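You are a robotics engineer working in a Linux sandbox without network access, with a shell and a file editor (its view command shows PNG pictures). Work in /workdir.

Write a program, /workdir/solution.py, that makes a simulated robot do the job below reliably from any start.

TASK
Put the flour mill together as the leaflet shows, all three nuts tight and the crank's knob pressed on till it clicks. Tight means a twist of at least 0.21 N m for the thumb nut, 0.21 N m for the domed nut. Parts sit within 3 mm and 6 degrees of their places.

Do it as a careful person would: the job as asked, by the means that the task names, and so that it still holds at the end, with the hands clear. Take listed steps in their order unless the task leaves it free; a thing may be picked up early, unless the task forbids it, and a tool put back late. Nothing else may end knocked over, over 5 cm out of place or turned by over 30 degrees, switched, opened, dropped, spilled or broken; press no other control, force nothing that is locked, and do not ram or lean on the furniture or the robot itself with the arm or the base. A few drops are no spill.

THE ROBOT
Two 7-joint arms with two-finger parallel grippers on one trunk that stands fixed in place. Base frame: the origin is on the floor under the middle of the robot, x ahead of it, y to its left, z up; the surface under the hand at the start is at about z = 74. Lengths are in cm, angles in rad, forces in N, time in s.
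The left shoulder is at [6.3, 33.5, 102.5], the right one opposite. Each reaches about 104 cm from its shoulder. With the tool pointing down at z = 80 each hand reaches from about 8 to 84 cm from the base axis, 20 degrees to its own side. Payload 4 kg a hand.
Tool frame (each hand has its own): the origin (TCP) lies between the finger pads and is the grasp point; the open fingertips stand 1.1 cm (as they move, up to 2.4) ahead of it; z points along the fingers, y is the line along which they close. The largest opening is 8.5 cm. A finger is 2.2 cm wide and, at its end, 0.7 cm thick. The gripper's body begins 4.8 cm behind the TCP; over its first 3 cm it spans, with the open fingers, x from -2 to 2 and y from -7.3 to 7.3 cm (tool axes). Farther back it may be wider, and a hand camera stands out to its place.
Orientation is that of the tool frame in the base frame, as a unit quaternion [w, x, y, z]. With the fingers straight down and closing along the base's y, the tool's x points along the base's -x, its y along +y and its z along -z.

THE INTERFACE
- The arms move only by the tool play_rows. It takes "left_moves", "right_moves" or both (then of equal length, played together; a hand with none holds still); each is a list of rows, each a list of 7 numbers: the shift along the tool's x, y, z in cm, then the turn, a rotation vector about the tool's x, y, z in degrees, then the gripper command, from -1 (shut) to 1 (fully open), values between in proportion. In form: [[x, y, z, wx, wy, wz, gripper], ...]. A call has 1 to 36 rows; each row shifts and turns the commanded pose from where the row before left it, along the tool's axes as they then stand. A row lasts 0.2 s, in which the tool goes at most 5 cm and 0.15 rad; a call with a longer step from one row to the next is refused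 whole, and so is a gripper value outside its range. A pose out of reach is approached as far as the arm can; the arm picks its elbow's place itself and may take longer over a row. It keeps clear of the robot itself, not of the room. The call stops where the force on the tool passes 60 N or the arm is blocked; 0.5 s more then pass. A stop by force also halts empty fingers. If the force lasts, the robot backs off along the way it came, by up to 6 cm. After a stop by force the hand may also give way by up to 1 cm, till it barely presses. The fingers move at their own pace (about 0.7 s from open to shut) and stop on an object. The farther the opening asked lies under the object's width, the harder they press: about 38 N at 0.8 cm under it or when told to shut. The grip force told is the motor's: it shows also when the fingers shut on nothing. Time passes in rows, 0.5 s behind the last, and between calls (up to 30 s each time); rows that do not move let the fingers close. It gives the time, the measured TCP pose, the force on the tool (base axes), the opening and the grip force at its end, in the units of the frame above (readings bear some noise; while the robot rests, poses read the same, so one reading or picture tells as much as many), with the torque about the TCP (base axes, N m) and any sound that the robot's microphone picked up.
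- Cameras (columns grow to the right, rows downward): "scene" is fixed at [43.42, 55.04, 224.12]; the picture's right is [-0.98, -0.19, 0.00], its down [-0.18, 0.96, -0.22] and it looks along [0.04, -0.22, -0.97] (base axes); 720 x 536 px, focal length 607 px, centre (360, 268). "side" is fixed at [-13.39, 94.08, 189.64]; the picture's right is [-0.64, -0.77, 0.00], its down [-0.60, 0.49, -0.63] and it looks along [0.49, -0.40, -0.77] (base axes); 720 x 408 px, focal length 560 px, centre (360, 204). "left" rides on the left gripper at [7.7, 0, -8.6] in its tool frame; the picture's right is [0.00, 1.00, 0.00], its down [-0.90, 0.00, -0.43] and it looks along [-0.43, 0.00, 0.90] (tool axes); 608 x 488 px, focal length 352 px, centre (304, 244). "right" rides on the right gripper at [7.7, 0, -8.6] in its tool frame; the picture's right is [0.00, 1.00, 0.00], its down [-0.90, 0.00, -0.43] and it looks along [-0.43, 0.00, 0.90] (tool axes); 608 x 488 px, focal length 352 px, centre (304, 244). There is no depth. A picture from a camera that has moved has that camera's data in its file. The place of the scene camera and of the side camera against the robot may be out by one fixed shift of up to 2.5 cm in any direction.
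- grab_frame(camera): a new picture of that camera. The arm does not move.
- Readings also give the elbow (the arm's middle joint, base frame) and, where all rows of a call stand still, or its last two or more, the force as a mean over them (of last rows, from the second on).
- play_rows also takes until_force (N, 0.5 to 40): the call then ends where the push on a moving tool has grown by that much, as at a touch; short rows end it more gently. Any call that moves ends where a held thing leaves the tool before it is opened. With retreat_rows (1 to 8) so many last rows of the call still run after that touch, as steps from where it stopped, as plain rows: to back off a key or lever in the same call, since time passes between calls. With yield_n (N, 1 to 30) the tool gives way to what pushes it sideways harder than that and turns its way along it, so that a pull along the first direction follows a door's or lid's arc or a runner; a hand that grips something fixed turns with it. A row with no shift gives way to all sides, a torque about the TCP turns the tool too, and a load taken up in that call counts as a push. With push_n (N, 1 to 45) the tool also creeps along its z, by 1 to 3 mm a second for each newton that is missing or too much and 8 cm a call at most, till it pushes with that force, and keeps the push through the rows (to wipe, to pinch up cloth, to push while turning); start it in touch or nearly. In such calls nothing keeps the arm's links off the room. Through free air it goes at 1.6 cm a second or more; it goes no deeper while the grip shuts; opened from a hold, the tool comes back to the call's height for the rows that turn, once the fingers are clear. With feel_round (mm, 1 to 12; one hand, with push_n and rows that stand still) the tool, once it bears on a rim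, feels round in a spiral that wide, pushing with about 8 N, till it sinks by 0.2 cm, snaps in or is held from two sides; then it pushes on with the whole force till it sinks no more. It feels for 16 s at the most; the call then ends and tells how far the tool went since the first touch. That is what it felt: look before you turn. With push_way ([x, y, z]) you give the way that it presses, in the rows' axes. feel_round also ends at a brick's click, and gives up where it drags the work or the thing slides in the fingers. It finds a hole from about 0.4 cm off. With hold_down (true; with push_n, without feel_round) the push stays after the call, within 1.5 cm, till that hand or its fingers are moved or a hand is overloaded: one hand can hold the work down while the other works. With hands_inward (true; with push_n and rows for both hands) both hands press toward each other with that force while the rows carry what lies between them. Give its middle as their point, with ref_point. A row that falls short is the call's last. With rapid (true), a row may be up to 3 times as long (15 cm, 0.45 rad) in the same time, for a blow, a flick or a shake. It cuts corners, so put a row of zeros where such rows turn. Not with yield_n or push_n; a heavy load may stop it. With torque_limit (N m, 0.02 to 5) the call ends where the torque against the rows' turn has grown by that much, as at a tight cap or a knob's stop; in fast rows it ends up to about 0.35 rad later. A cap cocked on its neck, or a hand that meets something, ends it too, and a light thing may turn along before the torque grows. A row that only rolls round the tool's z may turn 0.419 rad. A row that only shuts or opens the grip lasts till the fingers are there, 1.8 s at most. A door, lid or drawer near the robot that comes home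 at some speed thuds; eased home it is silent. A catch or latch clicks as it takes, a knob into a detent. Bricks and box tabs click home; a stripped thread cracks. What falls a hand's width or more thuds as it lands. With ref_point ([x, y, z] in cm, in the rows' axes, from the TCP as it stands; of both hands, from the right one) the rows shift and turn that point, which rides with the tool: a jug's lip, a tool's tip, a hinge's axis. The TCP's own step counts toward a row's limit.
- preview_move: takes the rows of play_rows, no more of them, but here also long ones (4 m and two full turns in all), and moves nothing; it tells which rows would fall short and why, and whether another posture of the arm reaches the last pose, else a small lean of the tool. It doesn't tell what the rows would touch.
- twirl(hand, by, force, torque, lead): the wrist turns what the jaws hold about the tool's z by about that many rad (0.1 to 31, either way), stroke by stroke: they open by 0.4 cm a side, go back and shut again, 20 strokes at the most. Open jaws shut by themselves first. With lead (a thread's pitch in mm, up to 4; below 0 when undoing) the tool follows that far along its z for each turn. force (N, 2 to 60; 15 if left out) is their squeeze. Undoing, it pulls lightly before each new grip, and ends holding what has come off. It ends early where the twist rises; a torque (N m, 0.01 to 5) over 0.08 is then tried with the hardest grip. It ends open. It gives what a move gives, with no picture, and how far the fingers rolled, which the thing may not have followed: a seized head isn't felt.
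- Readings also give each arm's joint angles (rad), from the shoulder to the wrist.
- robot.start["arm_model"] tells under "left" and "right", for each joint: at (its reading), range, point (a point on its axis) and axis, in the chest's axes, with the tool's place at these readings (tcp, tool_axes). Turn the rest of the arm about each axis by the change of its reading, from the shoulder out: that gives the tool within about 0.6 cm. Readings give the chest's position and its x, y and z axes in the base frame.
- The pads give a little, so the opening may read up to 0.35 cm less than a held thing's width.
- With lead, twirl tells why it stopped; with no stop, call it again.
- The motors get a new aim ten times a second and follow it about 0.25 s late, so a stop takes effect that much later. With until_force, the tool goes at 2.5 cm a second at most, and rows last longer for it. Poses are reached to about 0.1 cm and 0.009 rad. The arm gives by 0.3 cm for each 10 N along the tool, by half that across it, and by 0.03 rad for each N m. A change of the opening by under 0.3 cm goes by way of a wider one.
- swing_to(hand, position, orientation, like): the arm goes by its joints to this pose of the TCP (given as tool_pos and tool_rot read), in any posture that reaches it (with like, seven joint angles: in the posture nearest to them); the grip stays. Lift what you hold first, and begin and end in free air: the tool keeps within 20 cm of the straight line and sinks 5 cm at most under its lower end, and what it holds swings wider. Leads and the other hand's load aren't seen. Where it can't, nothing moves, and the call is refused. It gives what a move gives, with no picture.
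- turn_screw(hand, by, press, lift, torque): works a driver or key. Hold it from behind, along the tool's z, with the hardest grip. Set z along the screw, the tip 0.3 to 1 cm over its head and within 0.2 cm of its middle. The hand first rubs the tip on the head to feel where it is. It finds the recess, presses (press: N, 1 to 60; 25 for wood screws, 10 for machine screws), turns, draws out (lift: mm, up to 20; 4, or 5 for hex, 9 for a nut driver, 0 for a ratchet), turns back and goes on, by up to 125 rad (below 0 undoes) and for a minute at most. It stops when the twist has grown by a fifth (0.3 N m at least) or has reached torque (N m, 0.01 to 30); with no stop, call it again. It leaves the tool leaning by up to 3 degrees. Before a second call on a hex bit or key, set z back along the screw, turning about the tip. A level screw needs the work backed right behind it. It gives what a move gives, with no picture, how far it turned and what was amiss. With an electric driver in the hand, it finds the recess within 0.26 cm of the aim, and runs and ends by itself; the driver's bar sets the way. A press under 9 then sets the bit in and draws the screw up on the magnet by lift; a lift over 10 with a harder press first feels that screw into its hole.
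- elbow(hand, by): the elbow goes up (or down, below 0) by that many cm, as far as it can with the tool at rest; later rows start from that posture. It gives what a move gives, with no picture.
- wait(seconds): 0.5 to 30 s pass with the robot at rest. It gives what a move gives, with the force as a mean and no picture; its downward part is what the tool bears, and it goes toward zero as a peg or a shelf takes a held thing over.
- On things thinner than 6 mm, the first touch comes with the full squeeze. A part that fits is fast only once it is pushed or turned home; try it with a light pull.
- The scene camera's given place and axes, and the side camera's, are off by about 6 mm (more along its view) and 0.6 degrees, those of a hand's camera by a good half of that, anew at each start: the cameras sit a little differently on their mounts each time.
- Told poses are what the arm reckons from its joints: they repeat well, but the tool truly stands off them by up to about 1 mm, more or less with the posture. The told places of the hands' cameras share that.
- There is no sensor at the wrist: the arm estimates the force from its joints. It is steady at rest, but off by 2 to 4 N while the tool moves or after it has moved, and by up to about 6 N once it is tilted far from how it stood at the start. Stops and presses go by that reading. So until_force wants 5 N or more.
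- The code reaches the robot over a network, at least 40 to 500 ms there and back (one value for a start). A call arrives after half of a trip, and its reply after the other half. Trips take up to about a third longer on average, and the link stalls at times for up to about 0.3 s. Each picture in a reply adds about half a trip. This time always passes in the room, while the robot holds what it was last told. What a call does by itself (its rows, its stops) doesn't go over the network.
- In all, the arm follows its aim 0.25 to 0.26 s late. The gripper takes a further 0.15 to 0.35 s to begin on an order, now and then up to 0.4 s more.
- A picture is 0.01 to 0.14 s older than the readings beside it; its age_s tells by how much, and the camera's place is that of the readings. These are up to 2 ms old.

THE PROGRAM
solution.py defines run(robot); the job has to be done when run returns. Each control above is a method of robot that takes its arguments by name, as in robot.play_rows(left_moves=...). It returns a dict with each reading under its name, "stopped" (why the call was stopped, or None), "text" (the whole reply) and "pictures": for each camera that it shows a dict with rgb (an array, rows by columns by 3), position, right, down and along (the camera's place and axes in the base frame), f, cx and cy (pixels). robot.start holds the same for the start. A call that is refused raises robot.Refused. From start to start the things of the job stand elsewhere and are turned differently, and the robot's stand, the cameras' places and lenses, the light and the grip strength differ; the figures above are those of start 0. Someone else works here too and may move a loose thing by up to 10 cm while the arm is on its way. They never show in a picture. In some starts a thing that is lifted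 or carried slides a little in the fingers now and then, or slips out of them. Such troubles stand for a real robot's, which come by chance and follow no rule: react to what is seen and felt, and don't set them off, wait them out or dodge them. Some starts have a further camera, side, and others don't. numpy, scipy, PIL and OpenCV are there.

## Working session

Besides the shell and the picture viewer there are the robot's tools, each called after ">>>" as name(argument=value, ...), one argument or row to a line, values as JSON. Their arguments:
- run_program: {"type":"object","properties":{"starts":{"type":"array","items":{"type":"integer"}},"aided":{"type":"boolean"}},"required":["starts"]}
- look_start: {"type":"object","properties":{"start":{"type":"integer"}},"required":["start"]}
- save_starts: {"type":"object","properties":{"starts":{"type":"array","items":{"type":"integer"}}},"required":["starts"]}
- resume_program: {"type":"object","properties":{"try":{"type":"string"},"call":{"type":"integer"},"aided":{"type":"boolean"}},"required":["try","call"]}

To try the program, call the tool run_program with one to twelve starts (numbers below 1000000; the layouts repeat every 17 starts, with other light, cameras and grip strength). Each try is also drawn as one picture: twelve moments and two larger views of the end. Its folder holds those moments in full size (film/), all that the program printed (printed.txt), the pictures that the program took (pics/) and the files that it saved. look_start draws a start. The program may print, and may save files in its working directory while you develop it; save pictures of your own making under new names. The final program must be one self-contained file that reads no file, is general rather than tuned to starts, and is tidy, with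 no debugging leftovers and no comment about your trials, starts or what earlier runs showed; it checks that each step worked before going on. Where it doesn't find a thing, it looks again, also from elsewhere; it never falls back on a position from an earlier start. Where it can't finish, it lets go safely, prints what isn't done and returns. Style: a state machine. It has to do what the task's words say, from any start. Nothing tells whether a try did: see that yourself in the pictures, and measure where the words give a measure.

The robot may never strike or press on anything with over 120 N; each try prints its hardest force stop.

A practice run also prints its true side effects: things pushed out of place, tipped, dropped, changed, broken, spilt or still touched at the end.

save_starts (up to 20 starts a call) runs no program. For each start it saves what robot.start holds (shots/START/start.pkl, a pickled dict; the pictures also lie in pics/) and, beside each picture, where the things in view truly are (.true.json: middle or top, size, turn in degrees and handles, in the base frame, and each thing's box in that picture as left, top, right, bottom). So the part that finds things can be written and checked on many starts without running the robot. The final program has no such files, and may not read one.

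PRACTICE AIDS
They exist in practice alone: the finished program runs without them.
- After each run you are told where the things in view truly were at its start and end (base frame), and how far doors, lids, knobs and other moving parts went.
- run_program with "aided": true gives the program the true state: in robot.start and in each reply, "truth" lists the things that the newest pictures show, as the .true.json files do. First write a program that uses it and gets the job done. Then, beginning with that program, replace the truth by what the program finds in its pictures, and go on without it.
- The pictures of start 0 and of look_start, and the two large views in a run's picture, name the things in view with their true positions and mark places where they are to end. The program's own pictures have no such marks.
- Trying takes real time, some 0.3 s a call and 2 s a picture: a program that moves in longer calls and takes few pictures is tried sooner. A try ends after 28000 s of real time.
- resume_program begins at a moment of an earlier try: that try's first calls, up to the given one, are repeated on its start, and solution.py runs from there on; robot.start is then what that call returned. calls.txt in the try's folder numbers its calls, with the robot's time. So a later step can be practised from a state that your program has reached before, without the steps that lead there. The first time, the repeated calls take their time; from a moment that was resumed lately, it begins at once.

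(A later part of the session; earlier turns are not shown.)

```bash
cd /workdir && cat src/65_bench.py
```

```text
# ---------------------------------------------------------------- keeping track of the work

# Where the hands look from: the spot looked at, the camera's height over it, the tool's heading and its leans.
OVERVIEW = (-2, 0, 82), 36, 30, (25,)
SLANTS = (110, (-5,)), (-90, (-5,)), (-40, (50,))
LOOKOUTS = {
    'left': [((-2, 0, 82), 29, *slant) for slant in SLANTS]
    + [((x, y, 75), height, None, (15, 25))
       for x, y, height in ((12, 6, 35), (-14, 12, 35), (-2, 28, 30), (-12, 30, 30), (-2, 47, 30), (-12, 47, 30))],
    'right': [((-6, -22, 76), 30, -50, (0, 10)), ((-2, -8, 78), 32, 20, (50,)), ((-2, 0, 82), 29, 60, (25,)),
              ((-3, -20, 76), 33, 130, (0, 10))]
    + [((x, y, 75), 35, None, (15, 25, 35))
       for x, y in ((14, -12), (-14, -4), (-12, -24), (14, -28), (8, -44), (-12, -44))]}
PARKED = {'left': shift(35, 61, 112) @ aim(0, 0), 'right': shift(35, -38, 112) @ aim(0, 0)}
TALL_PARTS = box(-3, 5, -34, 10, TABLE, 97)


def uncharted(height):
    """The space over the table in which a part of some height may stand unseen."""
    return box(-24, 28, -60, 60, TABLE, max(84, BOARD + height + 1))


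class Bench:
    """What is known of the work: where the mill and its parts are, and how the working hand holds its part."""

    def __init__(self, robot):
        self.link = Link(robot)
        self.left, self.right = self.hands = [Hand(self.link, name) for name in ('left', 'right')]
        self.parts = leaflet()
        self.tray = self.mill = self.part = self.move = self.hand = self.helper = self.held = None
        self.unseen = [uncharted(0), TALL_PARTS]

    # ---- what is where

    def the(self, kind):
        return next(part for part in self.parts if part.kind is kind)

    def other(self, hand):
        return self.left if hand is self.right else self.right

    def solids(self, without=None):
        fixed = ROOM + PEGS + [block.solids[0] for block in (TRAY, STAND, *RESTS)] + self.unseen
        return ([solid.at(self.tray) for solid in fixed] + [solid.at(self.mill) for solid in BODY.solids]
                + [solid for part in self.parts if part is not without for solid in part.solids])

    def obstacles(self, hand, without=None):
        return self.solids(without) + self.other(hand).solids()

    def screens(self, without=()):
        """What may hide a part from a camera; the base comes first."""
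        solids = [box(-6.3, 6.3, -9.7, 9.7, BOARD, DECK - 0.1).at(self.mill), LEAFLET.at(self.tray)]
        if self.held is not None and self.part not in without:
            solids += [solid.at(self.carried) for solid in self.part.kind.shape.solids]
        return solids + [solid for part in self.parts if part not in without for solid in part.solids]

    @property
    def loose(self):
        return [part for part in self.parts if not part.fitted]

    @property
    def carried(self):
        return self.hand.pose @ self.held

    @property
    def lane(self):
        return self.part.lane @ self.mill[:3, :3].T

    @property
    def way(self):
        return self.mill[:3, :3] @ self.part.way

    @property
    def seat(self):
        """Where the hand has to bring the current part, given how the spindle and the crank stand."""
        seat = self.mill @ self.part.seat
        if self.part.kind is KNOB and self.the(CRANK).fitted:
            return placed(seat, [*moved(self.the(CRANK).pose, [CRANK_ARM, 0, 0])[:2], seat[2, 3]])
        if self.part.kind in KEYED and self.the(SPINDLE).fitted:
            return seat @ turn('z', wrapped(heading(self.the(SPINDLE).pose) - heading(self.mill), 90))
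        return seat

    @property
    def home(self):
        """Where the current part is to end."""
        return shift(*self.way * -DRAWER_AJAR * (self.part.kind is DRAWER)) @ self.seat

    def height_of(self, pose):
        return float((pose[:3, 3] - self.seat[:3, 3]) @ self.way)

    @property
    def height(self):
        """How far the held part is from its seat."""
        return self.height_of(self.carried)

    def is_started(self, pose):
        """Whether the current part, at this pose, is already on the last stretch to its seat."""
        aside = np.linalg.norm(np.cross(pose[:3, 3] - self.seat[:3, 3], self.way))
        return aside < 0.8 and self.height_of(pose) < self.part.stroke + 0.3 and angle(pose[:3, 2], UP) < 20

    def way_out(self):
        """The offsets through which the current part can be lifted from where it rests."""
        pose = self.part.pose
        rise = (self.part.stroke + 2.5 - self.height_of(pose)) * self.way[2] * self.is_started(pose)
        return line(0 * UP, max(rise, HOVER) * UP)

    def planner(self, more=()):
        return Planner(self.hands, self.tray, self.part, self.way_out(), self.seat, self.lane,
                       [*self.solids(self.part), *more])

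    def next_move(self, waiting=()):
        """The next move of the current part, for which others may be waiting to make room.

        If a neighbour is in its way in turn, that one becomes the current part.
        """
        part, planner, is_due = self.part, self.planner(), self.part is self.loose[0]
        away_from = None if is_due else np.vstack([part.centre, *(each.outline(each.pose) for each in waiting)])
        move, needed = planner.next_move(away_from, self.is_started(part.pose)), part.outline(part.pose)
        if is_due and (move.hand or not planner.seat):
            needed = (part.outline(self.seat) + self.lane[:, None]).reshape(-1, 3)
        elif move.hand or len(waiting) > 1:
            return move
        gaps = {each: clearance(each.solids, needed) for each in self.loose if each not in (part, *waiting)}
        if min(gaps.values(), default=6) >= (0.4 if move.hand else 6):
            return move
        self.part = min(gaps, key=gaps.get)
        return self.next_move((*waiting, part))

    def ways_to(self, pose, lane, margin=0.25):
        """The options for holding the part, as it sits in the fingers, at a pose."""
        kind = self.part.kind
        grasps = [self.move.option.grasp._replace(tool=turn('z', spin) @ inverse(self.held))
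                  for spin in range(0, 360, kind.period if kind.period > 30 else 5)]
        return options(self.hand, grasps, pose, lane, self.solids(), (0.8,), margin)

    # ---- the hands

    def park(self, hand):
        if distance(hand.pose, PARKED[hand.name]) > 2:
            hand.travel(PARKED[hand.name], self.obstacles(hand))

    def dismiss_helper(self):
        helper, self.helper = self.helper, None
        if helper:
            helper.grip(3)
            helper.move(shift(z=3) @ helper.pose)

    def use(self, hand):
        self.dismiss_helper()
        self.park(self.other(hand))
        self.hand = hand

    def holds(self):
        width = self.move.option.grasp.width
        return max(0.12, width - 0.55) < self.hand.width < width + 0.4

    # ---- looking

    def views_of(self, hand, lookouts):
        """Takes a picture from each of the lookouts that the hand can reach."""
        self.use(hand)
        views = []
        for spot, height, yaw, leans in lookouts:
            yaws = range(-180, 180, 30) if yaw is None else range(yaw - 20, yaw + 21, 10)
            cameras = [self.tray @ aim(each, lean) @ CAMERA_MOUNT for each in yaws for lean in leans]
            tools = np.array([placed(camera, moved(self.tray, spot) + camera[:3, 2] * each / camera[2, 2])
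                              for each in (height, height + 5) for camera in cameras]) @ inverse(CAMERA_MOUNT)
            solids, balls = self.obstacles(hand), np.vstack([hand_balls(each) for each in (0, WIDEST / 2, WIDEST)])
            costs, postures = hand.reach(tools[:, None], solids)
            costs[len(cameras):] += 100
            costs[clearance(solids, moved(tools, balls[:, :3]), balls[:, 3]) < 1.5] = np.inf
            if np.isfinite(costs.min()):
                try:
                    hand.travel(tools[costs.argmin()], solids, postures[costs.argmin()], WIDEST)
                except Setback:
                    continue
                views.append(hand.look())
        return views

    def calibrate(self, views):
        """Fits the mill's pose and the way each camera sits on its mount to the views of the mill."""
        def unpack(values):
            return (shift(*values[12:14]) @ self.mill @ turn('z', values[14]),
                    [nudged(np.eye(4), np.eye(4), each) for each in (values[:6], values[6:12])])

        def poses_of(values):
            mill, mounts = unpack(values)
            return [view.pose @ inverse(view.told @ mount) @ mill for mount, own in zip(mounts, views) for view in own]

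        values, support = adjust([(view, MILL, ()) for own in views for view in own], poses_of,
                                 [0.3, 0.3, 0.5, 0.3, 0.3, 0.3] * 2 + [1, 1, 1], (12, 8, 5, 3, 2, 2))
        if support < 0.5:
            raise Setback('the pictures of the base do not agree')
        self.mill, mounts = unpack(values)
        self.tray = self.mill
        for hand, mount, own in zip(self.hands, mounts, views):
            hand.correction = mount
            for view in own:
                view.pose = view.told @ mount

    def identify(self, views, parts, least=Finder.PLAUSIBLE):
        """Finds loose parts in the views."""
        if not views:
            return
        spindle = self.the(SPINDLE)
        if spindle in parts:
            stand = self.tray @ shift(*(STAND.low + STAND.high)[:2] / 2, BOARD)
            pose, support = fit_square(views, SPINDLE.shape, stand, (0.05, 0.05, 0.01, 0.5, 0.5, 5),
                                       self.screens(parts), stand)
            if support > 0.3:
                spindle.pose, parts = pose, [part for part in parts if part is not spindle]
        taken = [solid for part in self.parts if part not in parts for solid in part.solids]
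        Finder(views, self.tray, self.screens(self.parts)).find(parts, taken, least)
        for part in parts:
            if part.pose is not None:
                part.pose = settled(part.kind, part.pose)

    def find_started(self):
        """Looks from three sides for the current part on its way to its seat; returns its pose or None."""
        kind, mouth = self.part.kind, shift(*self.way * self.part.stroke)
        spot = moved(inverse(self.tray) @ blend(self.home, mouth @ self.seat, 0.3), kind.shape.centre)
        views = self.views_of(self.left, [(spot, 27, *slant) for slant in SLANTS])
        if not views:
            return None
        self.track(views[-1])
        middle, screens = blend(self.home, mouth @ self.seat, 0.5), self.screens([self.part])
        limits = *np.abs(self.part.way) * distance(middle, self.home), 0, 0, min(kind.period / 2, 45)
        guesses = [sweep(view, kind.shape, middle, limits, (0.1, 3), screens, placed(self.mill, middle[:3, 3]))
                   for view in views]
        found = [fit(views, kind.shape, guess, (0.1, 0.1, 0.1, 2, 2, 4), screens) for guess in [self.home, *guesses]]
        scores = [likeness(views, kind, *each, screens) for each in found]
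        return found[np.argmax(scores)][0] if max(scores) > 0.28 else None

    def measure(self, view, pose, limit):
        """Refines the pose of the current part, which rests within `limit` of a pose; None if it is not there."""
        kind, screens = self.part.kind, self.screens([self.part])
        spreads = (0.2, 0.2, 0.01, 0.05, 0.05, 5) if pose[2, 2] > 0.999 else (0.2, 0.2, 0.05, 2, 2, 4)
        pose, support = refit(view, kind.shape, pose, spreads, (limit, limit, 0, 0, 0, 16 * bool(kind.period)), screens)
        if kind.period == 90:
            pose, support = fit_square([view], kind.shape, pose, spreads, screens)
        return pose if likeness([view], kind, pose, support, screens) > 0.28 else None

    def is_other_way_up(self, view, pose):
        """Whether a drawer's rim, a nut's thread or a millstone's grooves belie the pose of the current part."""
        kind, is_inverted = self.part.kind, pose[2, 2] < 0
        face = pose if is_inverted else pose @ shift(z=kind.shape.high[2]) @ turn('x', 180)
        if abs(pose[2, 2]) < 0.8 or angle(face[:3, 3] - view.eye, face[:3, 2]) > 52:
            return False
        if kind is DRAWER:
            _, support = fit([view], DRAWER_RIM, face, (0.05, 0.05, 0.2, 1, 1, 1), (), (3, 2))
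            return support > 0.45 if is_inverted else support < 0.2
        if kind in NUTS:
            guess = sweep(view, NUT_FOOT, face, (0.7, 0.7, 0, 0, 0, 0), (0.1, 1))
            _, support = fit([view], NUT_FOOT, guess, (0.2, 0.2, 0.2, 8, 8, 1), (), (4, 3, 2))
            return is_inverted != (support > (0.42 if kind is THUMB_NUT else 0.49))
        if kind is LOWER_STONE:
            ring = [moved(face @ turn('z', yaw), np.outer([1.6, 1.8, 2.0], [1, 0, 0])) for yaw in range(360)]
            tones = sample(view.image, view.project(np.array(ring)))
            twelvefold = np.abs(np.fft.rfft(tones[..., 0] - tones[..., 1], axis=0)[12]).mean() / 180
            return is_inverted != (twelvefold < 2)
        return False

    def track(self, view):
        """Follows the base, which can slide on the tray, with all that is fitted to it."""
        pose, support = refit(view, BODY, self.mill, (0.1, 0.1, 1e-4, 1e-4, 1e-4, 0.3), (1.5, 1.5, 0, 0, 0, 6),
                              self.screens()[1:], self.mill)
        if support > 0.48:
            for part in self.parts:
                if part.fitted:
                    part.pose = pose @ inverse(self.mill) @ part.pose
            self.mill = pose

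    def sight_crank(self, view, screens=()):
        """Measures how far the fitted crank has swung round."""
        crank = self.the(CRANK)
        pose, support = refit(view, CRANK.shape, crank.pose, (0.04, 0.04, 0.01, 0.3, 0.3, 2), (0, 0, 0, 0, 0, 40),
                              [*self.screens([crank]), *screens], crank.pose)
        if support > 0.25:
            crank.pose = pose

    def sight_spindle(self, view):
        """Measures how the fitted spindle leans and is turned; returns its tip."""
        spindle = self.the(SPINDLE)
        foot, screens = placed(self.mill, spindle.pose[:3, 3]), self.screens([spindle])
        guess = sweep(view, SPINDLE.shape, spindle.pose, (0, 0, 0, 2, 2, 0), (1, 0.25), screens, foot)
        pose, support = fit([view], SPINDLE.shape, guess, (0.03, 0.03, 0.02, 0.5, 0.5, 2), screens, (4, 3, 2), foot)
        if support > 0.25:
            spindle.pose = pose
        return moved(spindle.pose, SPINDLE.shape.high * UP)

    def sight_mouth(self, view):
        """How far what the current part has to go into or over is seen to lie off its nominal place."""
        part, kind = self.part, self.part.kind
        if kind is KNOB:
            self.sight_crank(view)
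        mouth = self.seat[:3, 3] + self.way * part.stroke

        def offset(shape, pose, spot):
            screens = [solid.at(self.carried) for solid in kind.shape.solids]
            fitted, support = fit([view], shape, pose, (0.1, 0.1, 0.005, 0.01, 0.01, 0.5), screens, (4, 3, 2))
            return (moved(fitted @ inverse(pose), spot) - spot) * (support > 0.3)

        if kind is DRAWER:
            return 0.15 * UP
        if kind in (CASE, HOPPER):
            seen = self.parts[self.parts.index(part) - 1].centre - mouth
        elif kind is BRIDGE:
            tips = moved(self.mill, [[0, y, ROD_TOP] for y in (ROD_Y, -ROD_Y)])
            seen = np.mean([offset(ROD_TIP, shift(*tip), tip) for tip in tips], 0)
        elif part.on_spindle:
            ray = unit(self.sight_spindle(view) - view.eye)
            seen = view.eye + ray * (ray @ (mouth - view.eye)) - mouth
        elif kind in (KNOB, SPINDLE):
            below = self.the(CRANK if kind is KNOB else BEARING)
            seen = offset(below.kind.shape, below.pose, mouth)
        else:
            seen = offset(HOLE if kind is BEARING else ROD_TIP, shift(*mouth), mouth)
        return seen * [1, 1, 0]

    def take(self, held):
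        """Notes the pose of the part in the tool's frame."""
        shape, self.held = self.part.kind.shape, held
        spots = np.vstack([thinned(shape.points, 50), shape.core[:30]])
        self.hand.load = np.c_[moved(held, spots), np.full(len(spots), 0.2)]

    def inspect_load(self, view, is_known=True):
        """Measures how the part sits in the fingers; tells whether it could be made out."""
        if not self.holds():
            raise Setback('it is no longer between the fingers')
        pads = moved(view.tool, [0, 0, tip_reach(self.hand.width) - 1])
        pose, support = fit_held(view, self.part.kind, view.tool @ self.held, pads, self.screens([self.part]), is_known)
        if support > 0.3:
            self.take(inverse(view.tool) @ pose)
        return support > 0.3

    def has_slid(self, held):
        return distance(held, self.held) > 0.7 or angle(held[:3, 2], self.held[:3, 2]) > 6
```

```bash
cd /workdir && cat src/50_hand.py src/20_chain.py
```

```text
# ---------------------------------------------------------------- the hands

WIDEST = 8.5
ARM_RADIUS = 5.0
CAMERA_MOUNT = shift(7.7, 0, -8.6) @ turn('y', -25.51) @ turn('z', 90)
TRUNK = [box(-15, 16, -52, 52, 0, 76), post(4, 74, 230, -9)]


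def finger_joints(opening):
    """The (y, z) of a finger's linkage: inner pivot, inner hinge, outer hinge, outer bend."""
    hinge = np.array([opening / 2 + 0.78, tip_reach(opening) - 4.45])
    swing = np.arcsin(3.76 / 5.715) - np.arcsin((opening / 2 - 0.49) / 5.715) - 0.12
    bend = np.array([3.06, -8.3]) + 3.17 * np.array([np.cos(swing), np.sin(swing)])
    return np.array([1.27, -7.7]), hinge, hinge + [1.75, -0.65], bend


def hand_balls(opening):
    """Balls that fill the hand, as rows of x, y, z and radius in the tool frame; the pads come first."""
    half, tip = opening / 2, tip_reach(opening)
    pivot, hinge, outer, bend = finger_joints(opening)
    side = [(x, half + 0.35, tip - back, 0.35) for x in (-0.75, 0, 0.75) for back in (0.38, 1.1, 1.9, 2.7, 3.4)]
    side += [(0, half + 0.75, tip - back, 0.7) for back in (1.9, 2.8, 3.7)]
    side += [(x, *spot, 0.65) for x in (-1.35, 0, 1.35) for spot in np.linspace(hinge, pivot, 5)[:4]]
    side += [(x, *spot, 0.8) for x in (-0.6, 0.6) for spot in np.linspace(outer, bend, 4)]
    side += [(x, 0.9, -5.8, 1.0) for x in (-1, 1)]
    side += [(0, 2, -8, 2), (-4.3, 0.9, -9.5, 1.5), (6.3, 3.2, -14.7, 2.1)]
    balls = [(x, sign * y, z, radius) for x, y, z, radius in side for sign in (1, -1)]
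    balls += [(2.6, 0, -9.8, 1.4), (5.5, 0, -11.2, 1.1), (8.2, 0, -10.0, 1.9), (6.3, 0, -14.7, 2.1)]
    return np.array(balls + [(0, 0, z, 4.3) for z in (-12, -16, -21, -26, -31)])


def hand_solids(opening):
    """Boxes round what the hand's own camera sees of it, in the tool frame."""
    half, tip = opening / 2, tip_reach(opening)
    pivot, hinge, outer, _ = finger_joints(opening)
    solids = [box(-2, 2, -1.7, 1.7, -8, -4.75)]
    for sign in (1, -1):
        solids += [box(-1.2, 1.2, sign * (half - 0.08), sign * (half + 0.85), tip - 3.85, tip + 0.08),
                   box(-0.8, 0.8, sign * half, sign * (half + 1.5), tip - 4.5, tip - 0.6)]
        for a, b, width in ((pivot, hinge, 2.0), (outer, hinge, 1.4)):
            lean = np.degrees(np.arctan2(sign * (a[0] - b[0]), b[1] - a[1]))
            pose = shift(0, sign * (a[0] + b[0]) / 2, (a[1] + b[1]) / 2) @ turn('x', lean)
            solids.append(Solid(pose, [width, 0.7, np.linalg.norm(b - a) / 2 + 0.65]))
    return solids


def quaternion(pose):
    return np.roll(Rotation.from_matrix(pose[:3, :3]).as_quat(), 1).tolist()


class Link:
    """The line to the robot; keeps the newest readings and the sounds that were heard."""

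    def __init__(self, robot):
        self.robot, self.readings, self.sounds = robot, robot.start, ''

    def call(self, control, **arguments):
        try:
            reply = getattr(self.robot, control)(**arguments)
        except self.robot.Refused as refusal:
            raise Setback(f'{control} was refused: {refusal}') from refusal
        if 'time_s' in reply:
            self.readings = reply
            self.sounds += str(reply.get('heard') or '')
        return reply


class Hand:
    """One arm with its gripper and camera.

    Its poses are reckoned from the camera's told place, so that they agree with what the camera measures.
    """

    def __init__(self, link, name):
        self.link, self.name = link, name
        self.chain = Chain(link.robot.start['arm_model'][name], np.array(link.readings['chest position']))
        x, y, _ = self.chain.shoulder
        self.body = [post(7.5, 74, 112, x, -y), post(5.5, 74, 96, x, y), *TRUNK]
        self.correction = np.eye(4)
        self.offset = np.zeros(3)
        self.lens = View(link.robot.start['pictures'][name])
        self.opening = WIDEST
        self.load = np.zeros((0, 4))
        self.lag = np.eye(4)

    def read(self, what):
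        return np.array(self.link.readings[f'{self.name}_{what}'], float)

    @property
    def pose(self):
        pose = shift(*(self.read('tool_pos') + self.offset))
        pose[:3, :3] = Rotation.from_quat(np.roll(self.read('tool_rot'), -1)).as_matrix()
        return pose

    @property
    def aimed(self):
        """The pose that the arm was last told to take; a touch or the joints' steps keep the tool off it."""
        return self.pose @ self.lag

    @aimed.setter
    def aimed(self, pose):
        miss = distance(pose, self.pose)
        self.lag = inverse(self.pose) @ blend(pose, self.pose, 0.2 if miss < 0.15 else float(miss > 1.5))

    @property
    def width(self):
        return float(self.read('gripper_width'))

    def look(self):
        view = View(self.link.call('grab_frame', camera=self.name)['pictures'][self.name], self.correction)
        view.tool = view.told @ inverse(CAMERA_MOUNT)
        view.blockers = [solid.at(view.tool) for solid in hand_solids(self.width)]
        self.offset = self.offset + view.tool[:3, 3] - self.pose[:3, 3]
        return view

    def prospect(self, tool):
        """Stands for the view from a tool pose, to tell what would show in it."""
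        view = copy.copy(self.lens)
        view.pose = tool @ CAMERA_MOUNT @ self.correction
        view.blockers = [solid.at(tool) for solid in hand_solids(self.width)]
        return view

    def solids(self):
        """The arm and hand as obstacles for the other arm."""
        _, points, tool = (value[0] for value in self.chain.links(self.read('joint angles')[None]))
        solids = [box(-5.5, 10, -4.6, 4.6, -17, -8).at(tool), box(-2, 2, -7.3, 7.3, -9, -2.5).at(tool)]
        solids += [solid.at(tool) for solid in hand_solids(self.width)]
        for a, b in ((1, 3), (3, 5), (5, 6)):
            along = points[b] - points[a]
            pose = placed(twist(unit(np.cross(UP, along)) * np.radians(angle(UP, along))), points[a])
            solids.append(post(ARM_RADIUS, -4, np.linalg.norm(along) + 4).at(pose))
        return solids

    def follow(self, poses, **options):
        """Plays one row for each pose; tells whether it was stopped."""
        for first in range(0, len(poses), 36):
            chunk = [self.aimed, *poses[first:first + 36]]
            rows = [[*(inverse(a) @ b)[:3, 3].round(4).tolist(), *np.degrees(rotation_between(a, b)).round(4).tolist(),
                     2 * self.opening / WIDEST - 1] for a, b in zip(chunk, chunk[1:])]
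            stopped = self.link.call('play_rows', **{f'{self.name}_moves': rows}, **options)['stopped']
            if stopped:
                passed = [blend(a, b, share) for a, b in zip(chunk, chunk[1:]) for share in np.linspace(0, 1, 9)]
                self.aimed = min(passed, key=lambda pose: distance(pose, self.pose))
                return True
            self.aimed = chunk[-1]
        return False

    def slide(self, target, step=2.0, **options):
        """Moves in a straight line, in touch with something or not; tells whether it was stopped."""
        start = self.aimed
        turning = np.linalg.norm(rotation_between(start, target))
        count = 1 + int(max(distance(start, target) / step, turning / min(0.12, 0.2 * step)))
        shares = np.arange(1, count + 1) / count
        if step > 1:
            shares = np.r_[shares[:-1], 1 - 0.3 / count, 1]
        return self.follow([blend(start, target, share) for share in shares], **options)

    def move(self, target, step=2.0):
        """Moves in a straight line through free air."""
        for _ in range(3):
            stopped = self.slide(target, step) or np.linalg.norm(self.read('ft_force')) > 20
            if stopped or distance(self.pose, target) < 0.2:
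                break
            self.aimed = self.pose
        if stopped or distance(self.pose, target) > 1:
            raise Setback(f'the {self.name} hand stopped short')

    def ease(self, target):
        """Moves in a straight line close to things, ready to stop at a touch."""
        if self.slide(target, 0.5, until_force=8) and distance(self.pose, target) > 0.25:
            raise Setback(f'the {self.name} hand stopped short')

    def push(self, way, force, rows=3):
        """Presses along a direction of the base frame for so many rows."""
        self.follow([self.aimed] * rows, push_n=force, push_way=(way @ self.pose[:3, :3]).tolist())
        self.aimed = self.pose

    def grip(self, opening):
        self.opening = float(np.clip(opening, 0, WIDEST))
        self.follow([self.aimed])

    def twirl(self, turns, torque, pitch):
        """Screws what stands between the fingers on, and ends open; tells the turns made and why it stopped early."""
        reply = self.link.call('twirl', hand=self.name, by=2 * np.pi * turns, torque=torque, lead=10 * pitch)
        self.opening, self.aimed = self.width, self.pose
        return reply.get('fingers rolled', 0) / (2 * np.pi), reply['stopped'] or ''

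    def gaps(self, postures, solids):
        """For each posture, the room round the arm, the hand and its load."""
        arm, tool = self.chain.balls(postures)
        balls = np.vstack([hand_balls(max(self.width, self.opening)), self.load])
        centres = moved(tool, balls[:, :3])
        upper_arm = np.concatenate([arm[:, :4], np.tile(self.chain.shoulder, (len(arm), 1, 1))], 1)
        own = np.linalg.norm(centres[:, :, None] - upper_arm[:, None], axis=3).min(2) - balls[:, 3] - ARM_RADIUS
        return np.min([clearance(solids, arm, ARM_RADIUS), own.min(1) - 1,
                       clearance(solids + self.body, centres, balls[:, 3])], 0)

    def reach(self, paths, solids, margin=0.25):
        """For paths of tool poses, [path, step], the cost of the best posture and that posture."""
        count, steps = paths.shape[:2]
        postures = self.chain.postures(paths.reshape(-1, 4, 4)).reshape(count, steps, -1, 7)
        cost = self.chain.strain(postures, 0.08 + margin / 4).max(1)
        cost[np.abs(np.diff(postures, axis=1)).max((1, 3), initial=0) > 1.3] = np.inf
        cost += (0.5 if len(self.load) else 0.25) * np.abs(postures[:, 0] - self.read('joint angles')).max(-1)
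        costs, best = np.full(count, np.inf), np.zeros((count, 7))
        for choice in np.argsort(cost, 1).T[:12]:
            todo = np.flatnonzero(np.isinf(costs) & np.isfinite(cost[np.arange(count), choice]))
            if len(todo):
                arm = self.chain.balls(postures[todo, :, choice[todo]].reshape(-1, 7))[0][:, :11]
                room = clearance(solids + self.body[:1], arm.reshape(len(todo), -1, 3), ARM_RADIUS)
                todo = todo[room > 2 + 4 * margin]
                costs[todo], best[todo] = cost[todo, choice[todo]], postures[todo, 0, choice[todo]]
        return costs, best

    def route(self, goal, solids):
        """Postures to swing through, without touching anything and if possible without tipping the load, or None."""
        start = self.read('joint angles')
        tight = np.minimum(self.gaps(np.array([start, goal]), solids) - 0.1, 0.3)
        verticals = self.chain.links(np.array([start, goal]))[2][:, 2, :3]

        def is_clear(a, b, widening, tipping):
            postures = np.linspace(a, b, 3 + int(np.abs(b - a).max() / 0.03))
            tilts = np.arccos(np.clip(self.chain.links(postures)[2][:, 2, :3] @ verticals.T, -1, 1))
            if len(self.load) and np.degrees(tilts.sum(1).max()) > angle(*verticals) + 2 * tipping:
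                return False
            away = np.linalg.norm(postures[:, None] - [start, goal], axis=2)
            return np.all(self.gaps(postures, solids) > np.minimum((tight + widening * away).min(1), 2.5))

        def raised(posture, height):
            pose = self.chain.tool(posture)
            inward = unit((self.chain.shoulder - pose[:3, 3]) * [1, 1, 0])
            for pull in (0, 5, 10) if height > pose[2, 3] + 1 else ():
                above = shift(*pull * inward + (height - pose[2, 3]) * UP) @ pose
                choices = self.chain.postures(above[None])[0]
                costs = np.linalg.norm(choices - posture, axis=1) + 0.05 * self.chain.strain(choices)
                if np.isfinite(costs.min()):
                    return self.chain.polished(choices[costs.argmin()], above)
            return posture

        routes, climb, descent, random = [[]], [start], [goal], np.random.default_rng(0)
        for height in (90, 97, 104, 111, 118):
            climb, descent = climb + [raised(climb[-1], height)], [raised(descent[0], height)] + descent
            routes += [[descent[0]], [climb[-1]], [climb[-1], descent[0]], climb + descent]
        for spread, level in itertools.product(np.linspace(0.05, 0.45, 12), (0, 2, 3, 4, 5)):
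            middle = (climb[level] + descent[-1 - level]) / 2 + random.normal(0, spread, 7)
            middle = np.clip(middle, self.chain.low + 0.2, self.chain.high - 0.2)
            routes.append([*climb[:level + 1], middle, *descent[-1 - level:]])
        for limits, route in itertools.product(((5, 25), (1, 35), (0.2, 180)), routes):
            stops = [start, *route, goal]
            swings = [(a, b) for a, b in zip(stops, stops[1:]) if np.abs(b - a).max() > 0.002]
            if all(is_clear(a, b, *limits) for a, b in swings):
                return [stop for a, b in swings for stop in self.legs(a, b)]
        return None

    def legs(self, start, goal):
        """Splits a swing until the tool keeps near the straight line in each leg."""
        way = self.chain.links(np.linspace(start, goal, 9))[2][:, :3, 3]
        if np.linalg.norm(way - np.linspace(way[0], way[-1], 9), axis=1).max() < 4.5:
            return [goal]
        return self.legs(start, (start + goal) / 2) + self.legs((start + goal) / 2, goal)

    def swing(self, posture, pose=None, halvings=3):
        """Goes by the joints to a posture; tells whether the arm took it.

        A swing that is refused is halved, and a short one is played as rows.
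        """
        pose = self.chain.tool(posture) if pose is None else pose
        try:
            stopped = self.link.call('swing_to', hand=self.name, position=(pose[:3, 3] - self.offset).tolist(),
                                     orientation=quaternion(pose), like=posture.tolist())['stopped']
            self.aimed = pose
        except Setback:
            if halvings:
                self.swing((self.read('joint angles') + posture) / 2, None, halvings - 1)
                return self.swing(posture, pose, halvings - 1)
            stopped = self.slide(pose)
        if stopped or distance(self.pose, pose) > 1:
            raise Setback(f'the {self.name} arm stopped short')
        return np.abs(self.read('joint angles') - posture).max() < 0.3

    def travel(self, target, solids, posture=None, opening=None):
        """Swings the arm to a tool pose, round the solids, and sets the fingers to an opening."""
        if opening is not None and opening < self.opening:
            self.grip(opening)
        if posture is None:
            (cost,), (posture,) = self.reach(target[None, None], solids)
            if np.isinf(cost):
                raise Setback(f'the {self.name} arm does not reach')
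        for _ in range(4):
            stops = self.route(self.chain.polished(posture, target), solids)
            if stops is None:
                self.slide(shift(z=4) @ self.pose, 0.5, until_force=8)
            elif all(self.swing(stop) for stop in stops[:-1]):
                break
        else:
            raise Setback(f'the {self.name} arm has no clear way')
        if stops:
            self.swing(stops[-1], target)
        if opening is not None and opening > self.opening:
            self.grip(opening)


# ---------------------------------------------------------------- arm kinematics

class Chain:
    """The joints of one arm: where its links are, and which postures reach a pose."""

    SWIVELS = np.radians(np.arange(-70, 71, 10))

    def __init__(self, model, chest):
        self.low, self.high = np.array(model['range']).T
        self.axes, self.points = unit(model['axis']), np.array(model['point']) + chest
        self.rest = shift(*(np.array(model['tcp']) + chest))
        self.rest[:3, :3] = Rotation.from_matrix(np.array(model['tool_axes']).T).as_matrix()
        axes, points, tool = self.links(-np.array([model['at']]))
        self.axes, self.points, self.rest = axes[0], points[0], tool[0]
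        self.signs = np.sign(self.axes.sum(1))
        self.shoulder = np.r_[self.points[0, :2], self.points[1, 2]]
        self.lengths = np.diff(np.r_[self.points[1::2, 2], self.rest[2, 3]])

    def links(self, postures):
        """Joint axes, joint points and tool poses for a stack of postures."""
        frame = np.tile(np.eye(4), (len(postures), 1, 1))
        step, axes, points = frame.copy(), [], []
        for axis, point, angles in zip(self.axes, self.points, postures.T):
            axes.append(frame[:, :3, :3] @ axis)
            points.append(frame[:, :3, :3] @ point + frame[:, :3, 3])
            step[:, :3, :3] = Rotation.from_rotvec(np.outer(angles, axis)).as_matrix()
            step[:, :3, 3] = point - step[:, :3, :3] @ point
            frame = frame @ step
        return np.stack(axes, 1), np.stack(points, 1), frame @ self.rest

    def tool(self, posture):
        return self.links(posture[None])[2][0]

    def postures(self, poses):
        """Rough postures, [pose, choice, joint], over elbow swivels and both wrist flips."""
        upper, fore, hand = self.lengths
        line = poses[:, :3, 3] - hand * poses[:, :3, 2] - self.shoulder
        span = np.linalg.norm(line, axis=1)
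        bend = np.arccos(np.clip((span ** 2 - upper ** 2 - fore ** 2) / (2 * upper * fore), -1, 1))
        rise = np.arctan2(fore * np.sin(bend), upper + fore * np.cos(bend))
        along, count = unit(line), len(self.SWIVELS)
        side = unit(np.cross(UP, along))
        hinge = (np.cos(self.SWIVELS)[:, None] * side[:, None]
                 + np.sin(self.SWIVELS)[:, None] * np.cross(along, side)[:, None]).reshape(-1, 3)
        along, bend, rise = (np.repeat(value, count, 0) for value in (along, bend, rise))
        plane = np.stack([np.cross(hinge, along), hinge, along], -1)
        upper_arm = plane @ Rotation.from_rotvec(np.outer(-rise, [0, 1, 0])).as_matrix()
        forearm = plane @ Rotation.from_rotvec(np.outer(bend - rise, [0, 1, 0])).as_matrix()
        wrist = np.swapaxes(forearm, 1, 2) @ np.repeat(poses[:, :3, :3], count, 0) @ self.rest[:3, :3].T

        def roll_pitch_roll(matrix, flip):
            return [np.arctan2(flip * matrix[:, 1, 2], flip * matrix[:, 0, 2]),
                    flip * np.arccos(np.clip(matrix[:, 2, 2], -1, 1)),
                    np.arctan2(flip * matrix[:, 2, 1], -flip * matrix[:, 2, 0])]

        flips = [np.stack(roll_pitch_roll(upper_arm, 1) + [bend] + roll_pitch_roll(wrist, flip), -1)
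                 for flip in (1, -1)]
        return np.concatenate([each.reshape(len(poses), count, 7) for each in flips], 1) * self.signs

    def polished(self, posture, pose):
        """The exact posture next to a rough one."""
        for _ in range(6):
            axes, points, tool = (value[0] for value in self.links(posture[None]))
            jacobian = np.c_[np.cross(axes, tool[:3, 3] - points), 30 * axes].T
            error = np.r_[pose[:3, 3] - tool[:3, 3], 30 * tool[:3, :3] @ rotation_between(tool, pose)]
            posture = posture + jacobian.T @ np.linalg.solve(jacobian @ jacobian.T + 0.1 * np.eye(6), error)
        return posture

    def strain(self, postures, least=0.14):
        """How awkward postures are; infinite near a joint's end or a stretched elbow."""
        room = np.minimum(postures - self.low, self.high - postures)
        room[..., 3] = np.minimum(room[..., 3] + 0.07, postures[..., 3] - 0.3)
        cost = (np.maximum(0.55 - room, 0) ** 2).sum(-1) * 12
        cost += 0.6 * postures[..., 2] ** 2 + 0.1 * postures[..., 4] ** 2
        cost += 4 * np.maximum(0.4 - np.abs(postures[..., 5]), 0) + 3 * np.maximum(0.3 - postures[..., 1], 0)
        return np.where(room.min(-1) > least, cost, np.inf)

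    def balls(self, postures):
        """Centres of balls of radius ARM_RADIUS along the links, and the tool poses."""
        _, points, tool = self.links(postures)
        shares = np.linspace(0.2, 1, 5)[:, None]
        centres = [points[:, None, a] + shares * (points[:, None, b] - points[:, None, a])
                   for a, b in ((1, 3), (3, 5), (5, 6))]
        return np.concatenate(centres, 1), tool
```

```bash
cd /workdir && cat exp/dbg.py; cat tools/sim3.py; cat tools/off.py; ls runs/017_start1029 | head -20; tail -60 runs/017_start1029/log.txt | cut -c1-200
```

```text
# ======== debug wrapper
import pickle, time, traceback, sys
np.set_printoptions(suppress=True,precision=2,linewidth=200)
_D=dict(n=0,job=None,calls=0,state='')
_log=open('log.txt','w'); _full=open('full.txt','w'); _fits=open('fits.pkl','wb')
def log(*a): print(*a,file=_log,flush=True)
def _m(p):
    j=_D['job']; return moved(inverse(j.mill),p) if j and j.mill is not None else np.array(p)
def _name(shape): return next((k for k,v in globals().items() if v is shape or getattr(v,'shape',None) is shape),'?')
_call=Link.call
def _c(self,control,**a):
    _D['calls']+=1
    t0=time.time(); r=_call(self,control,**a); _D['w'+control]=_D.get('w'+control,0)+time.time()-t0
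    if control=='grab_frame': _D['truth']=r.get('truth'); return r
    print('#',_D['calls'],control,r['text'],file=_full,flush=True)
    h=a.get('hand') or ('left' if 'left_moves' in a else 'right'); hand=getattr(_D['job'],h)
    o={k:v for k,v in a.items() if k not in('left_moves','right_moves','position','orientation','like','hand','push_way')}
    rows=a.get(h+'_moves'); known=('left','right','chest','time_s','stopped','text','pictures','truth')
    log(f"  #{_D['calls']} {r['time_s']:.0f}s {h[0]} {control[:5]}{len(rows) if rows else ''}",o or '',_m(hand.pose[:3,3]),'F',np.round(hand.read('ft_force')).astype(int),'w',hand.width,
        ('part %s'%_m((hand.pose@_D['job'].held)[:3,3])) if _D['job'].held is not None else '','TOUCH' if 'as much as was asked' in (r['stopped'] or '') else r['stopped'] or '',{k:v for k,v in r.items() if not k.startswith(known)} or '')
    return r
Link.call=_c
_look=Hand.look
def _l(self):
    v=_look(self); _D['n']+=1; v.n=_D['n']; j=_D['job']; t=_D.get('truth'); t=t.get('things') if isinstance(t,dict) else t
    pickle.dump(dict(png=cv2.imencode('.png',v.rgb)[1],told=v.told,pose=v.pose,focal=v.focal,middle=v.middle,tag=self.name[0]+_D['state'],width=self.width,mill=j.mill,truth=t,held=j.held),open(f"v{v.n:03d}.pkl",'wb'))
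    log(f"  look v{v.n} call {_D['calls']}",*[f"TRUE {_m(x['centre'])} yaw {x['yaw']} tilt {x['tilt']} z {x['foot_top_z']}" for x in t or [] if j.part and j.part.kind.name in x['name']])
    return v
Hand.look=_l
_fit=fit
def fit(views,shape,pose,spreads,solids=(),*a,**k):
    p,s=_fit(views,shape,pose,spreads,solids,*a,**k); who=sys._getframe(1).f_code.co_name
    if who=='refit': who=sys._getframe(2).f_code.co_name
    if who not in('sightings','tried','fit_held'):
        log(f"    fit {who} {_name(shape)} sup {s:.2f} c {_m(moved(p,shape.centre))} d {moved(p,shape.centre)-moved(pose,shape.centre)} rot {np.degrees(rotation_between(pose,p)).round(1)} yaw {heading(p):.1f} tilt {angle(p[:3,2],UP):.1f}")
        pickle.dump((views[-1].n,_D['state'],who,_name(shape),pose,p,s),_fits); _fits.flush()
    return p,s
_fh=fit_held
def fit_held(view,kind,pose,*a):
    p,s=_fh(view,kind,pose,*a); shape=kind.shape
    log(f"    fit inspect_load {_name(shape)} sup {s:.2f} c {_m(moved(p,shape.centre))} d {moved(p,shape.centre)-moved(pose,shape.centre)} rot {np.degrees(rotation_between(pose,p)).round(1)} yaw {heading(p):.1f} tilt {angle(p[:3,2],UP):.1f}")
    pickle.dump((view.n,_D['state'],'inspect_load',_name(shape),pose,p,s),_fits); _fits.flush()
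    return p,s
_lk=likeness
def likeness(*a):
    s=_lk(*a)
    if sys._getframe(1).f_code.co_name!='sightings': log(f'    likeness {s:.2f}')
    return s
_sg=Finder.sightings
def _s2(self,parts,taken):
    R=_sg(self,parts,taken); k=parts[0].kind
    if _D['state']!='survey' and _D['job'].part in parts or k is DOMED_NUT: log('    seen',k.name,*[f'{sc:.2f} {_m(moved(q,k.shape.centre)).round(1)} t{angle(q[:3,2],UP):.0f} |' for sc,q in sorted(R,key=lambda x:-x[0])[:3]])
    return R
Finder.sightings=_s2
_wg=Job.wiggle
def _w(self,c,r): log(f'    wiggle at {c:.2f} reach {r:.2f}'); return _wg(self,c,r)
Job.wiggle=_w
def _wrap(name):
    f=getattr(Job,name)
    def g(self):
        _D['job']=self; _D['state']=name
        log(f"{name.upper()} {self.part.kind.name if self.part else ''} cpu {time.process_time():.0f}",{k:round(v) for k,v in _D.items() if k[0]=='w'} if name in('choose','finish') else '')
        try: r=f(self)
        except Setback as e: log('!! SETBACK',name,self.part.kind.name if self.part else '',e); raise
        except Exception: log('!! '+traceback.format_exc()); raise
        if name=='approach' and self.move: m=self.move; log(f"    move {m.hand.name} cost {m.cost:.1f} fam {m.option.grasp.family[1:]} w {m.option.grasp.width} spin {m.option.grasp.spin} open {m.option.opening:.1f} ->",None if m.target is None else (_m(m.target[:3,3]),round(heading(m.target)),round(angle(m.target[:3,2],UP))))
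        if name=='carry': log('    lead_in',self.lead_in)
        if name in('survey','search'):
            for p in self.parts:
                if not p.fitted and (name=='survey' or p is self.part or p.pose is None): log('    found',p.kind.name,None if p.pose is None else (_m(p.centre),round(angle(p.pose[:3,2],UP))))
        if name in('survey','search','check','set_down'):
            pickle.dump(dict(mill=self.mill,tray=self.tray,corr=[h.correction for h in self.hands],poses=[p.pose for p in self.parts],fitted=[p.fitted for p in self.parts],read={k:v for k,v in self.link.readings.items() if k!='pictures'},arm=self.link.robot.start['arm_model']),open(f"s{_D['calls']:04d}.pkl",'wb'))
        return r
    setattr(Job,name,g)
for _s in State:
    if _s is not State.END: _wrap(_s.name.lower())
"""is a part that rolled against something graspable? . normal, r relaxed only, X no"""
from sim import *
rng=np.random.default_rng(ARGS[0])
W={'front':((-16,(-8,8)),(1,0)),'side':(((-7,5),17),(0,-1)),'behind':((16,(-8,8)),(-1,0)),'edge':((16,(-14,-12)),(-1,0)),'leaf':((0,(22,40)),(1,0)),'wall':((18,(-40,10)),(1,0)),'stand':((-6,(-18,-16)),(1,0))}
KS=[BEARING,LOWER_STONE,WORM,UPPER_STONE,CASE,PILLAR,BUSH,THUMB_NUT,DOMED_NUT,KNOB,CRANK,BRIDGE,SPINDLE]
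for kind in KS:
  o=''; t0=time.time()
  for name,(at,d) in W.items():
    o+=f' {name} '
    for att in (kind.lying[0],np.eye(4)):
        if att is not kind.lying[0] and kind in (PILLAR,SPINDLE): o+='-'; continue
        R,j=setup(ARGS[0]); p=j.the(kind); i=j.parts.index(p)
        for q in j.parts[:i]: j.part=q; q.pose=j.home; q.fitted=True
        for q in j.parts[i+1:]:
            if q.kind not in(PILLAR,SPINDLE): q.pose=None
        x,y=[rng.uniform(*a) if isinstance(a,tuple) else a for a in at]
        P=shift(x,y)@turn('z',90*abs(d[0])+rng.uniform(-12,12))@att@shift(*-kind.shape.centre)
        pts=moved(P,kind.shape.points); lev=TABLE if x>8 else BOARD; P=shift(z=lev-pts[:,2].min())@P
        S=[s for s in j.solids(p) if s.pose[2,3]+np.abs(s.pose[2,:3])@s.half>lev+.3]
        for _ in range(200):
            if clearance(S,moved(j.mill@P,kind.shape.points))<.08: break
            P=shift(*.08*np.array(d))@P
        p.pose=j.mill@P; j.part=p; j.hand=j.left
        if j.planner().next_move().hand: o+='.'; continue
        p.missed_at.append(p.pose); o+='r' if j.planner().next_move().hand else 'X'
  print(f'{kind.name:16}',o,f'{time.time()-t0:.0f}s',flush=True)
import glob,pickle,sys,re,json
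for f in sorted(glob.glob('/workdir/src/*.py')): exec(compile(open(f).read(),f,'exec'))
np.set_printoptions(suppress=True,precision=3,linewidth=170)
def lv(f):
    d=pickle.load(open(f,'rb')); T=d['told']
    v=View(dict(right=T[:3,0],down=T[:3,1],along=T[:3,2],position=T[:3,3],rgb=cv2.imdecode(d['png'],1),f=d['focal'],cx=d['middle'][0]+.5,cy=d['middle'][1]+.5))
    v.pose=d['pose']; v.d=d; v.tool=T@inverse(CAMERA_MOUNT); v.file=f
    if 'width' in d: v.blockers=[s.at(v.tool) for s in hand_solids(d['width'])]
    return v
def overlay(v,items,size=600,pad=15,box=None,dots=True):
    P=[v.trace(s,p,sol)[1] for s,p,sol in items]; P=np.vstack(P) if P else np.zeros((0,2))
    if box is None:
        if len(P): c=(P.min(0)+P.max(0))/2; r=(P.max(0)-P.min(0)).max()/2+pad
        else: c=np.array([304,244]); r=304
    else: c=np.array(box[:2]); r=box[2]
    k=size/2/r; A=np.array([[k,0,size/2-k*c[0]],[0,k,size/2-k*c[1]]])
    im=cv2.warpAffine(v.rgb,A,(size,size),flags=cv2.INTER_CUBIC)
    if dots:
      for p in P: cv2.circle(im,tuple(np.round((A@[*p,1])*8).astype(int)),8 if size>=400 else 5,(0,120,255),-1,cv2.LINE_AA,3)
    return im
def label(im,t): cv2.putText(im,t,(3,13),0,.42,(0,0,0),3,cv2.LINE_AA); cv2.putText(im,t,(3,13),0,.42,(0,255,255),1,cv2.LINE_AA); return im
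def show(ims,cols=3,out='/workdir/v/a.png'):
    ims=list(ims); ims+=[ims[0]*0]*(-len(ims)%cols)
    cv2.imwrite(out,np.vstack([np.hstack(ims[i:i+cols]) for i in range(0,len(ims),cols)])[...,::-1])
def truth(s):
    T={}
    for f in glob.glob(f'/workdir/shots/{s%17}/pics/*.true.json'):
        for t in json.load(open(f))['things']: T[(t['name'],tuple(t['centre']))]=t
    return list(T.values())
calls.txt
film
film.png
fits.pkl
full.txt
log.txt
pics
printed.txt
s0052.pkl
s0078.pkl
s0137.pkl
s0159.pkl
s0191.pkl
s0208.pkl
s0236.pkl
s0257.pkl
s0280.pkl
s0310.pkl
s0341.pkl
s0361.pkl
  look v267 call 901
  #902 2097s r swing  [  7.74 -31.7   98.56] F [-2 -1  1] w 8.51   
  look v268 call 903
  #904 2099s r swing  [  5.3  -45.59  98.96] F [-2 -2  2] w 8.51   
  look v269 call 905
  #906 2101s r swing  [-10.95 -43.39  99.7 ] F [-3  0  2] w 8.51   
  look v270 call 907
  #908 2104s r swing  [-20.43 -56.75 103.49] F [-1  0  0] w 8.51   
  #909 2108s r swing  [-33.23 -60.59 111.97] F [-2 -1  1] w 8.51   
  #910 2113s l swing  [-15.14  27.5  107.83] F [-2  2  1] w 8.51   
  #911 2118s l swing  [ -3.5    8.58 103.13] F [-2  1  0] w 8.51   
  look v271 call 912
  #913 2129s l swing  [ -9.8   -6.57 111.05] F [-1  0  0] w 8.51   
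  #914 2130s l swing  [ -5.01  -8.21 103.13] F [-1  0  2] w 8.51   
  look v272 call 915
  #916 2134s l swing  [ -7.82  10.04 104.02] F [-4  0  1] w 8.51   
  #917 2135s l swing  [-7.82 10.04 99.56] F [-4  2  2] w 8.51   
  look v273 call 918
  #919 2140s l swing  [  9.33   7.45 104.  ] F [-2  2  0] w 8.51   
  #920 2142s l swing  [ 9.32  7.47 98.99] F [-1  2  0] w 8.51   
  look v274 call 921
  #922 2144s l swing  [-13.42  10.83 104.01] F [-1  0  1] w 8.51   
  #923 2146s l swing  [-13.4   10.88  99.71] F [-3  0  2] w 8.51   
  look v275 call 924
  #925 2148s l swing  [-4.68 29.39 94.  ] F [-2  1  1] w 8.51   
  look v276 call 926
  #927 2151s l swing  [-11.64  29.79  94.61] F [-1  0  1] w 8.51   
  look v277 call 928
  #929 2153s l swing  [-5.14 46.88 93.93] F [-1  0  1] w 8.51   
  look v278 call 930
  #931 2155s l swing  [-11.72  46.82  94.77] F [0 0 0] w 8.51   
  look v279 call 932
    seen thumb nut 0.60 [ 9.4  9.  74.7] t180 | 0.57 [ 9.4  8.9 74.7] t0 | 0.54 [ 9.3  9.  74.6] t10 |
    seen domed nut 0.44 [ -5.6 -23.2  76.1] t10 | 0.43 [ -5.6 -23.1  76.4] t0 | 0.43 [ -5.6 -23.1  76.1] t11 |
    found thumb nut (array([ 9.36,  8.94, 74.71]), 0)
CHOOSE thumb nut cpu 295 {'wswing_to': 1020, 'wgrab_frame': 219, 'wplay_rows': 1089, 'wtwirl': 416}
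APPROACH thumb nut cpu 295 
!! SETBACK approach thumb nut no grasp suits it
RECOVER thumb nut cpu 296 
SEARCH thumb nut cpu 296 
  #933 2171s l swing  [ 5.47  3.16 99.81] F [-2  1  0] w 8.51   
  look v280 call 934
  #935 2173s l swing  [  1.77  15.46 103.98] F [-1  0  0] w 8.51   
  #936 2175s l swing  [ 1.71 15.5  94.18] F [-1  0  1] w 8.51   
  look v281 call 937
  #938 2177s l swing  [  1.82  15.43 104.07] F [-2  0  0] w 8.51   
  #939 2180s l swing  [11.67  5.61 94.17] F [-2  0  0] w 8.51   
  look v282 call 940
  #941 2183s l swing  [  8.    13.89 103.96] F [ 0  1 -1] w 8.51   
  #942 2185s l swing  [ 7.95 13.91 93.68] F [-1  0  1] w 8.51   
  look v283 call 943
    seen thumb nut 0.62 [ 9.4  9.  74.7] t180 | 0.61 [ 9.3  9.  74.7] t0 | 0.54 [ 9.3  9.  74.7] t8 |
    found thumb nut (array([ 9.37,  8.98, 74.74]), 180)
CHOOSE thumb nut cpu 298 {'wswing_to': 1040, 'wgrab_frame': 222, 'wplay_rows': 1089, 'wtwirl': 416}
APPROACH thumb nut cpu 298 
!! SETBACK approach thumb nut no grasp suits it
RECOVER thumb nut cpu 298 
FINISH thumb nut cpu 298 {'wswing_to': 1040, 'wgrab_frame': 222, 'wplay_rows': 1089, 'wtwirl': 416}
  #944 2189s l swing  [-10.29  34.34 101.52] F [ 0 -1 -1] w 8.51   
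  #945 2192s l swing  [-33.12  38.41 112.05] F [0 1 1] w 8.51   
```

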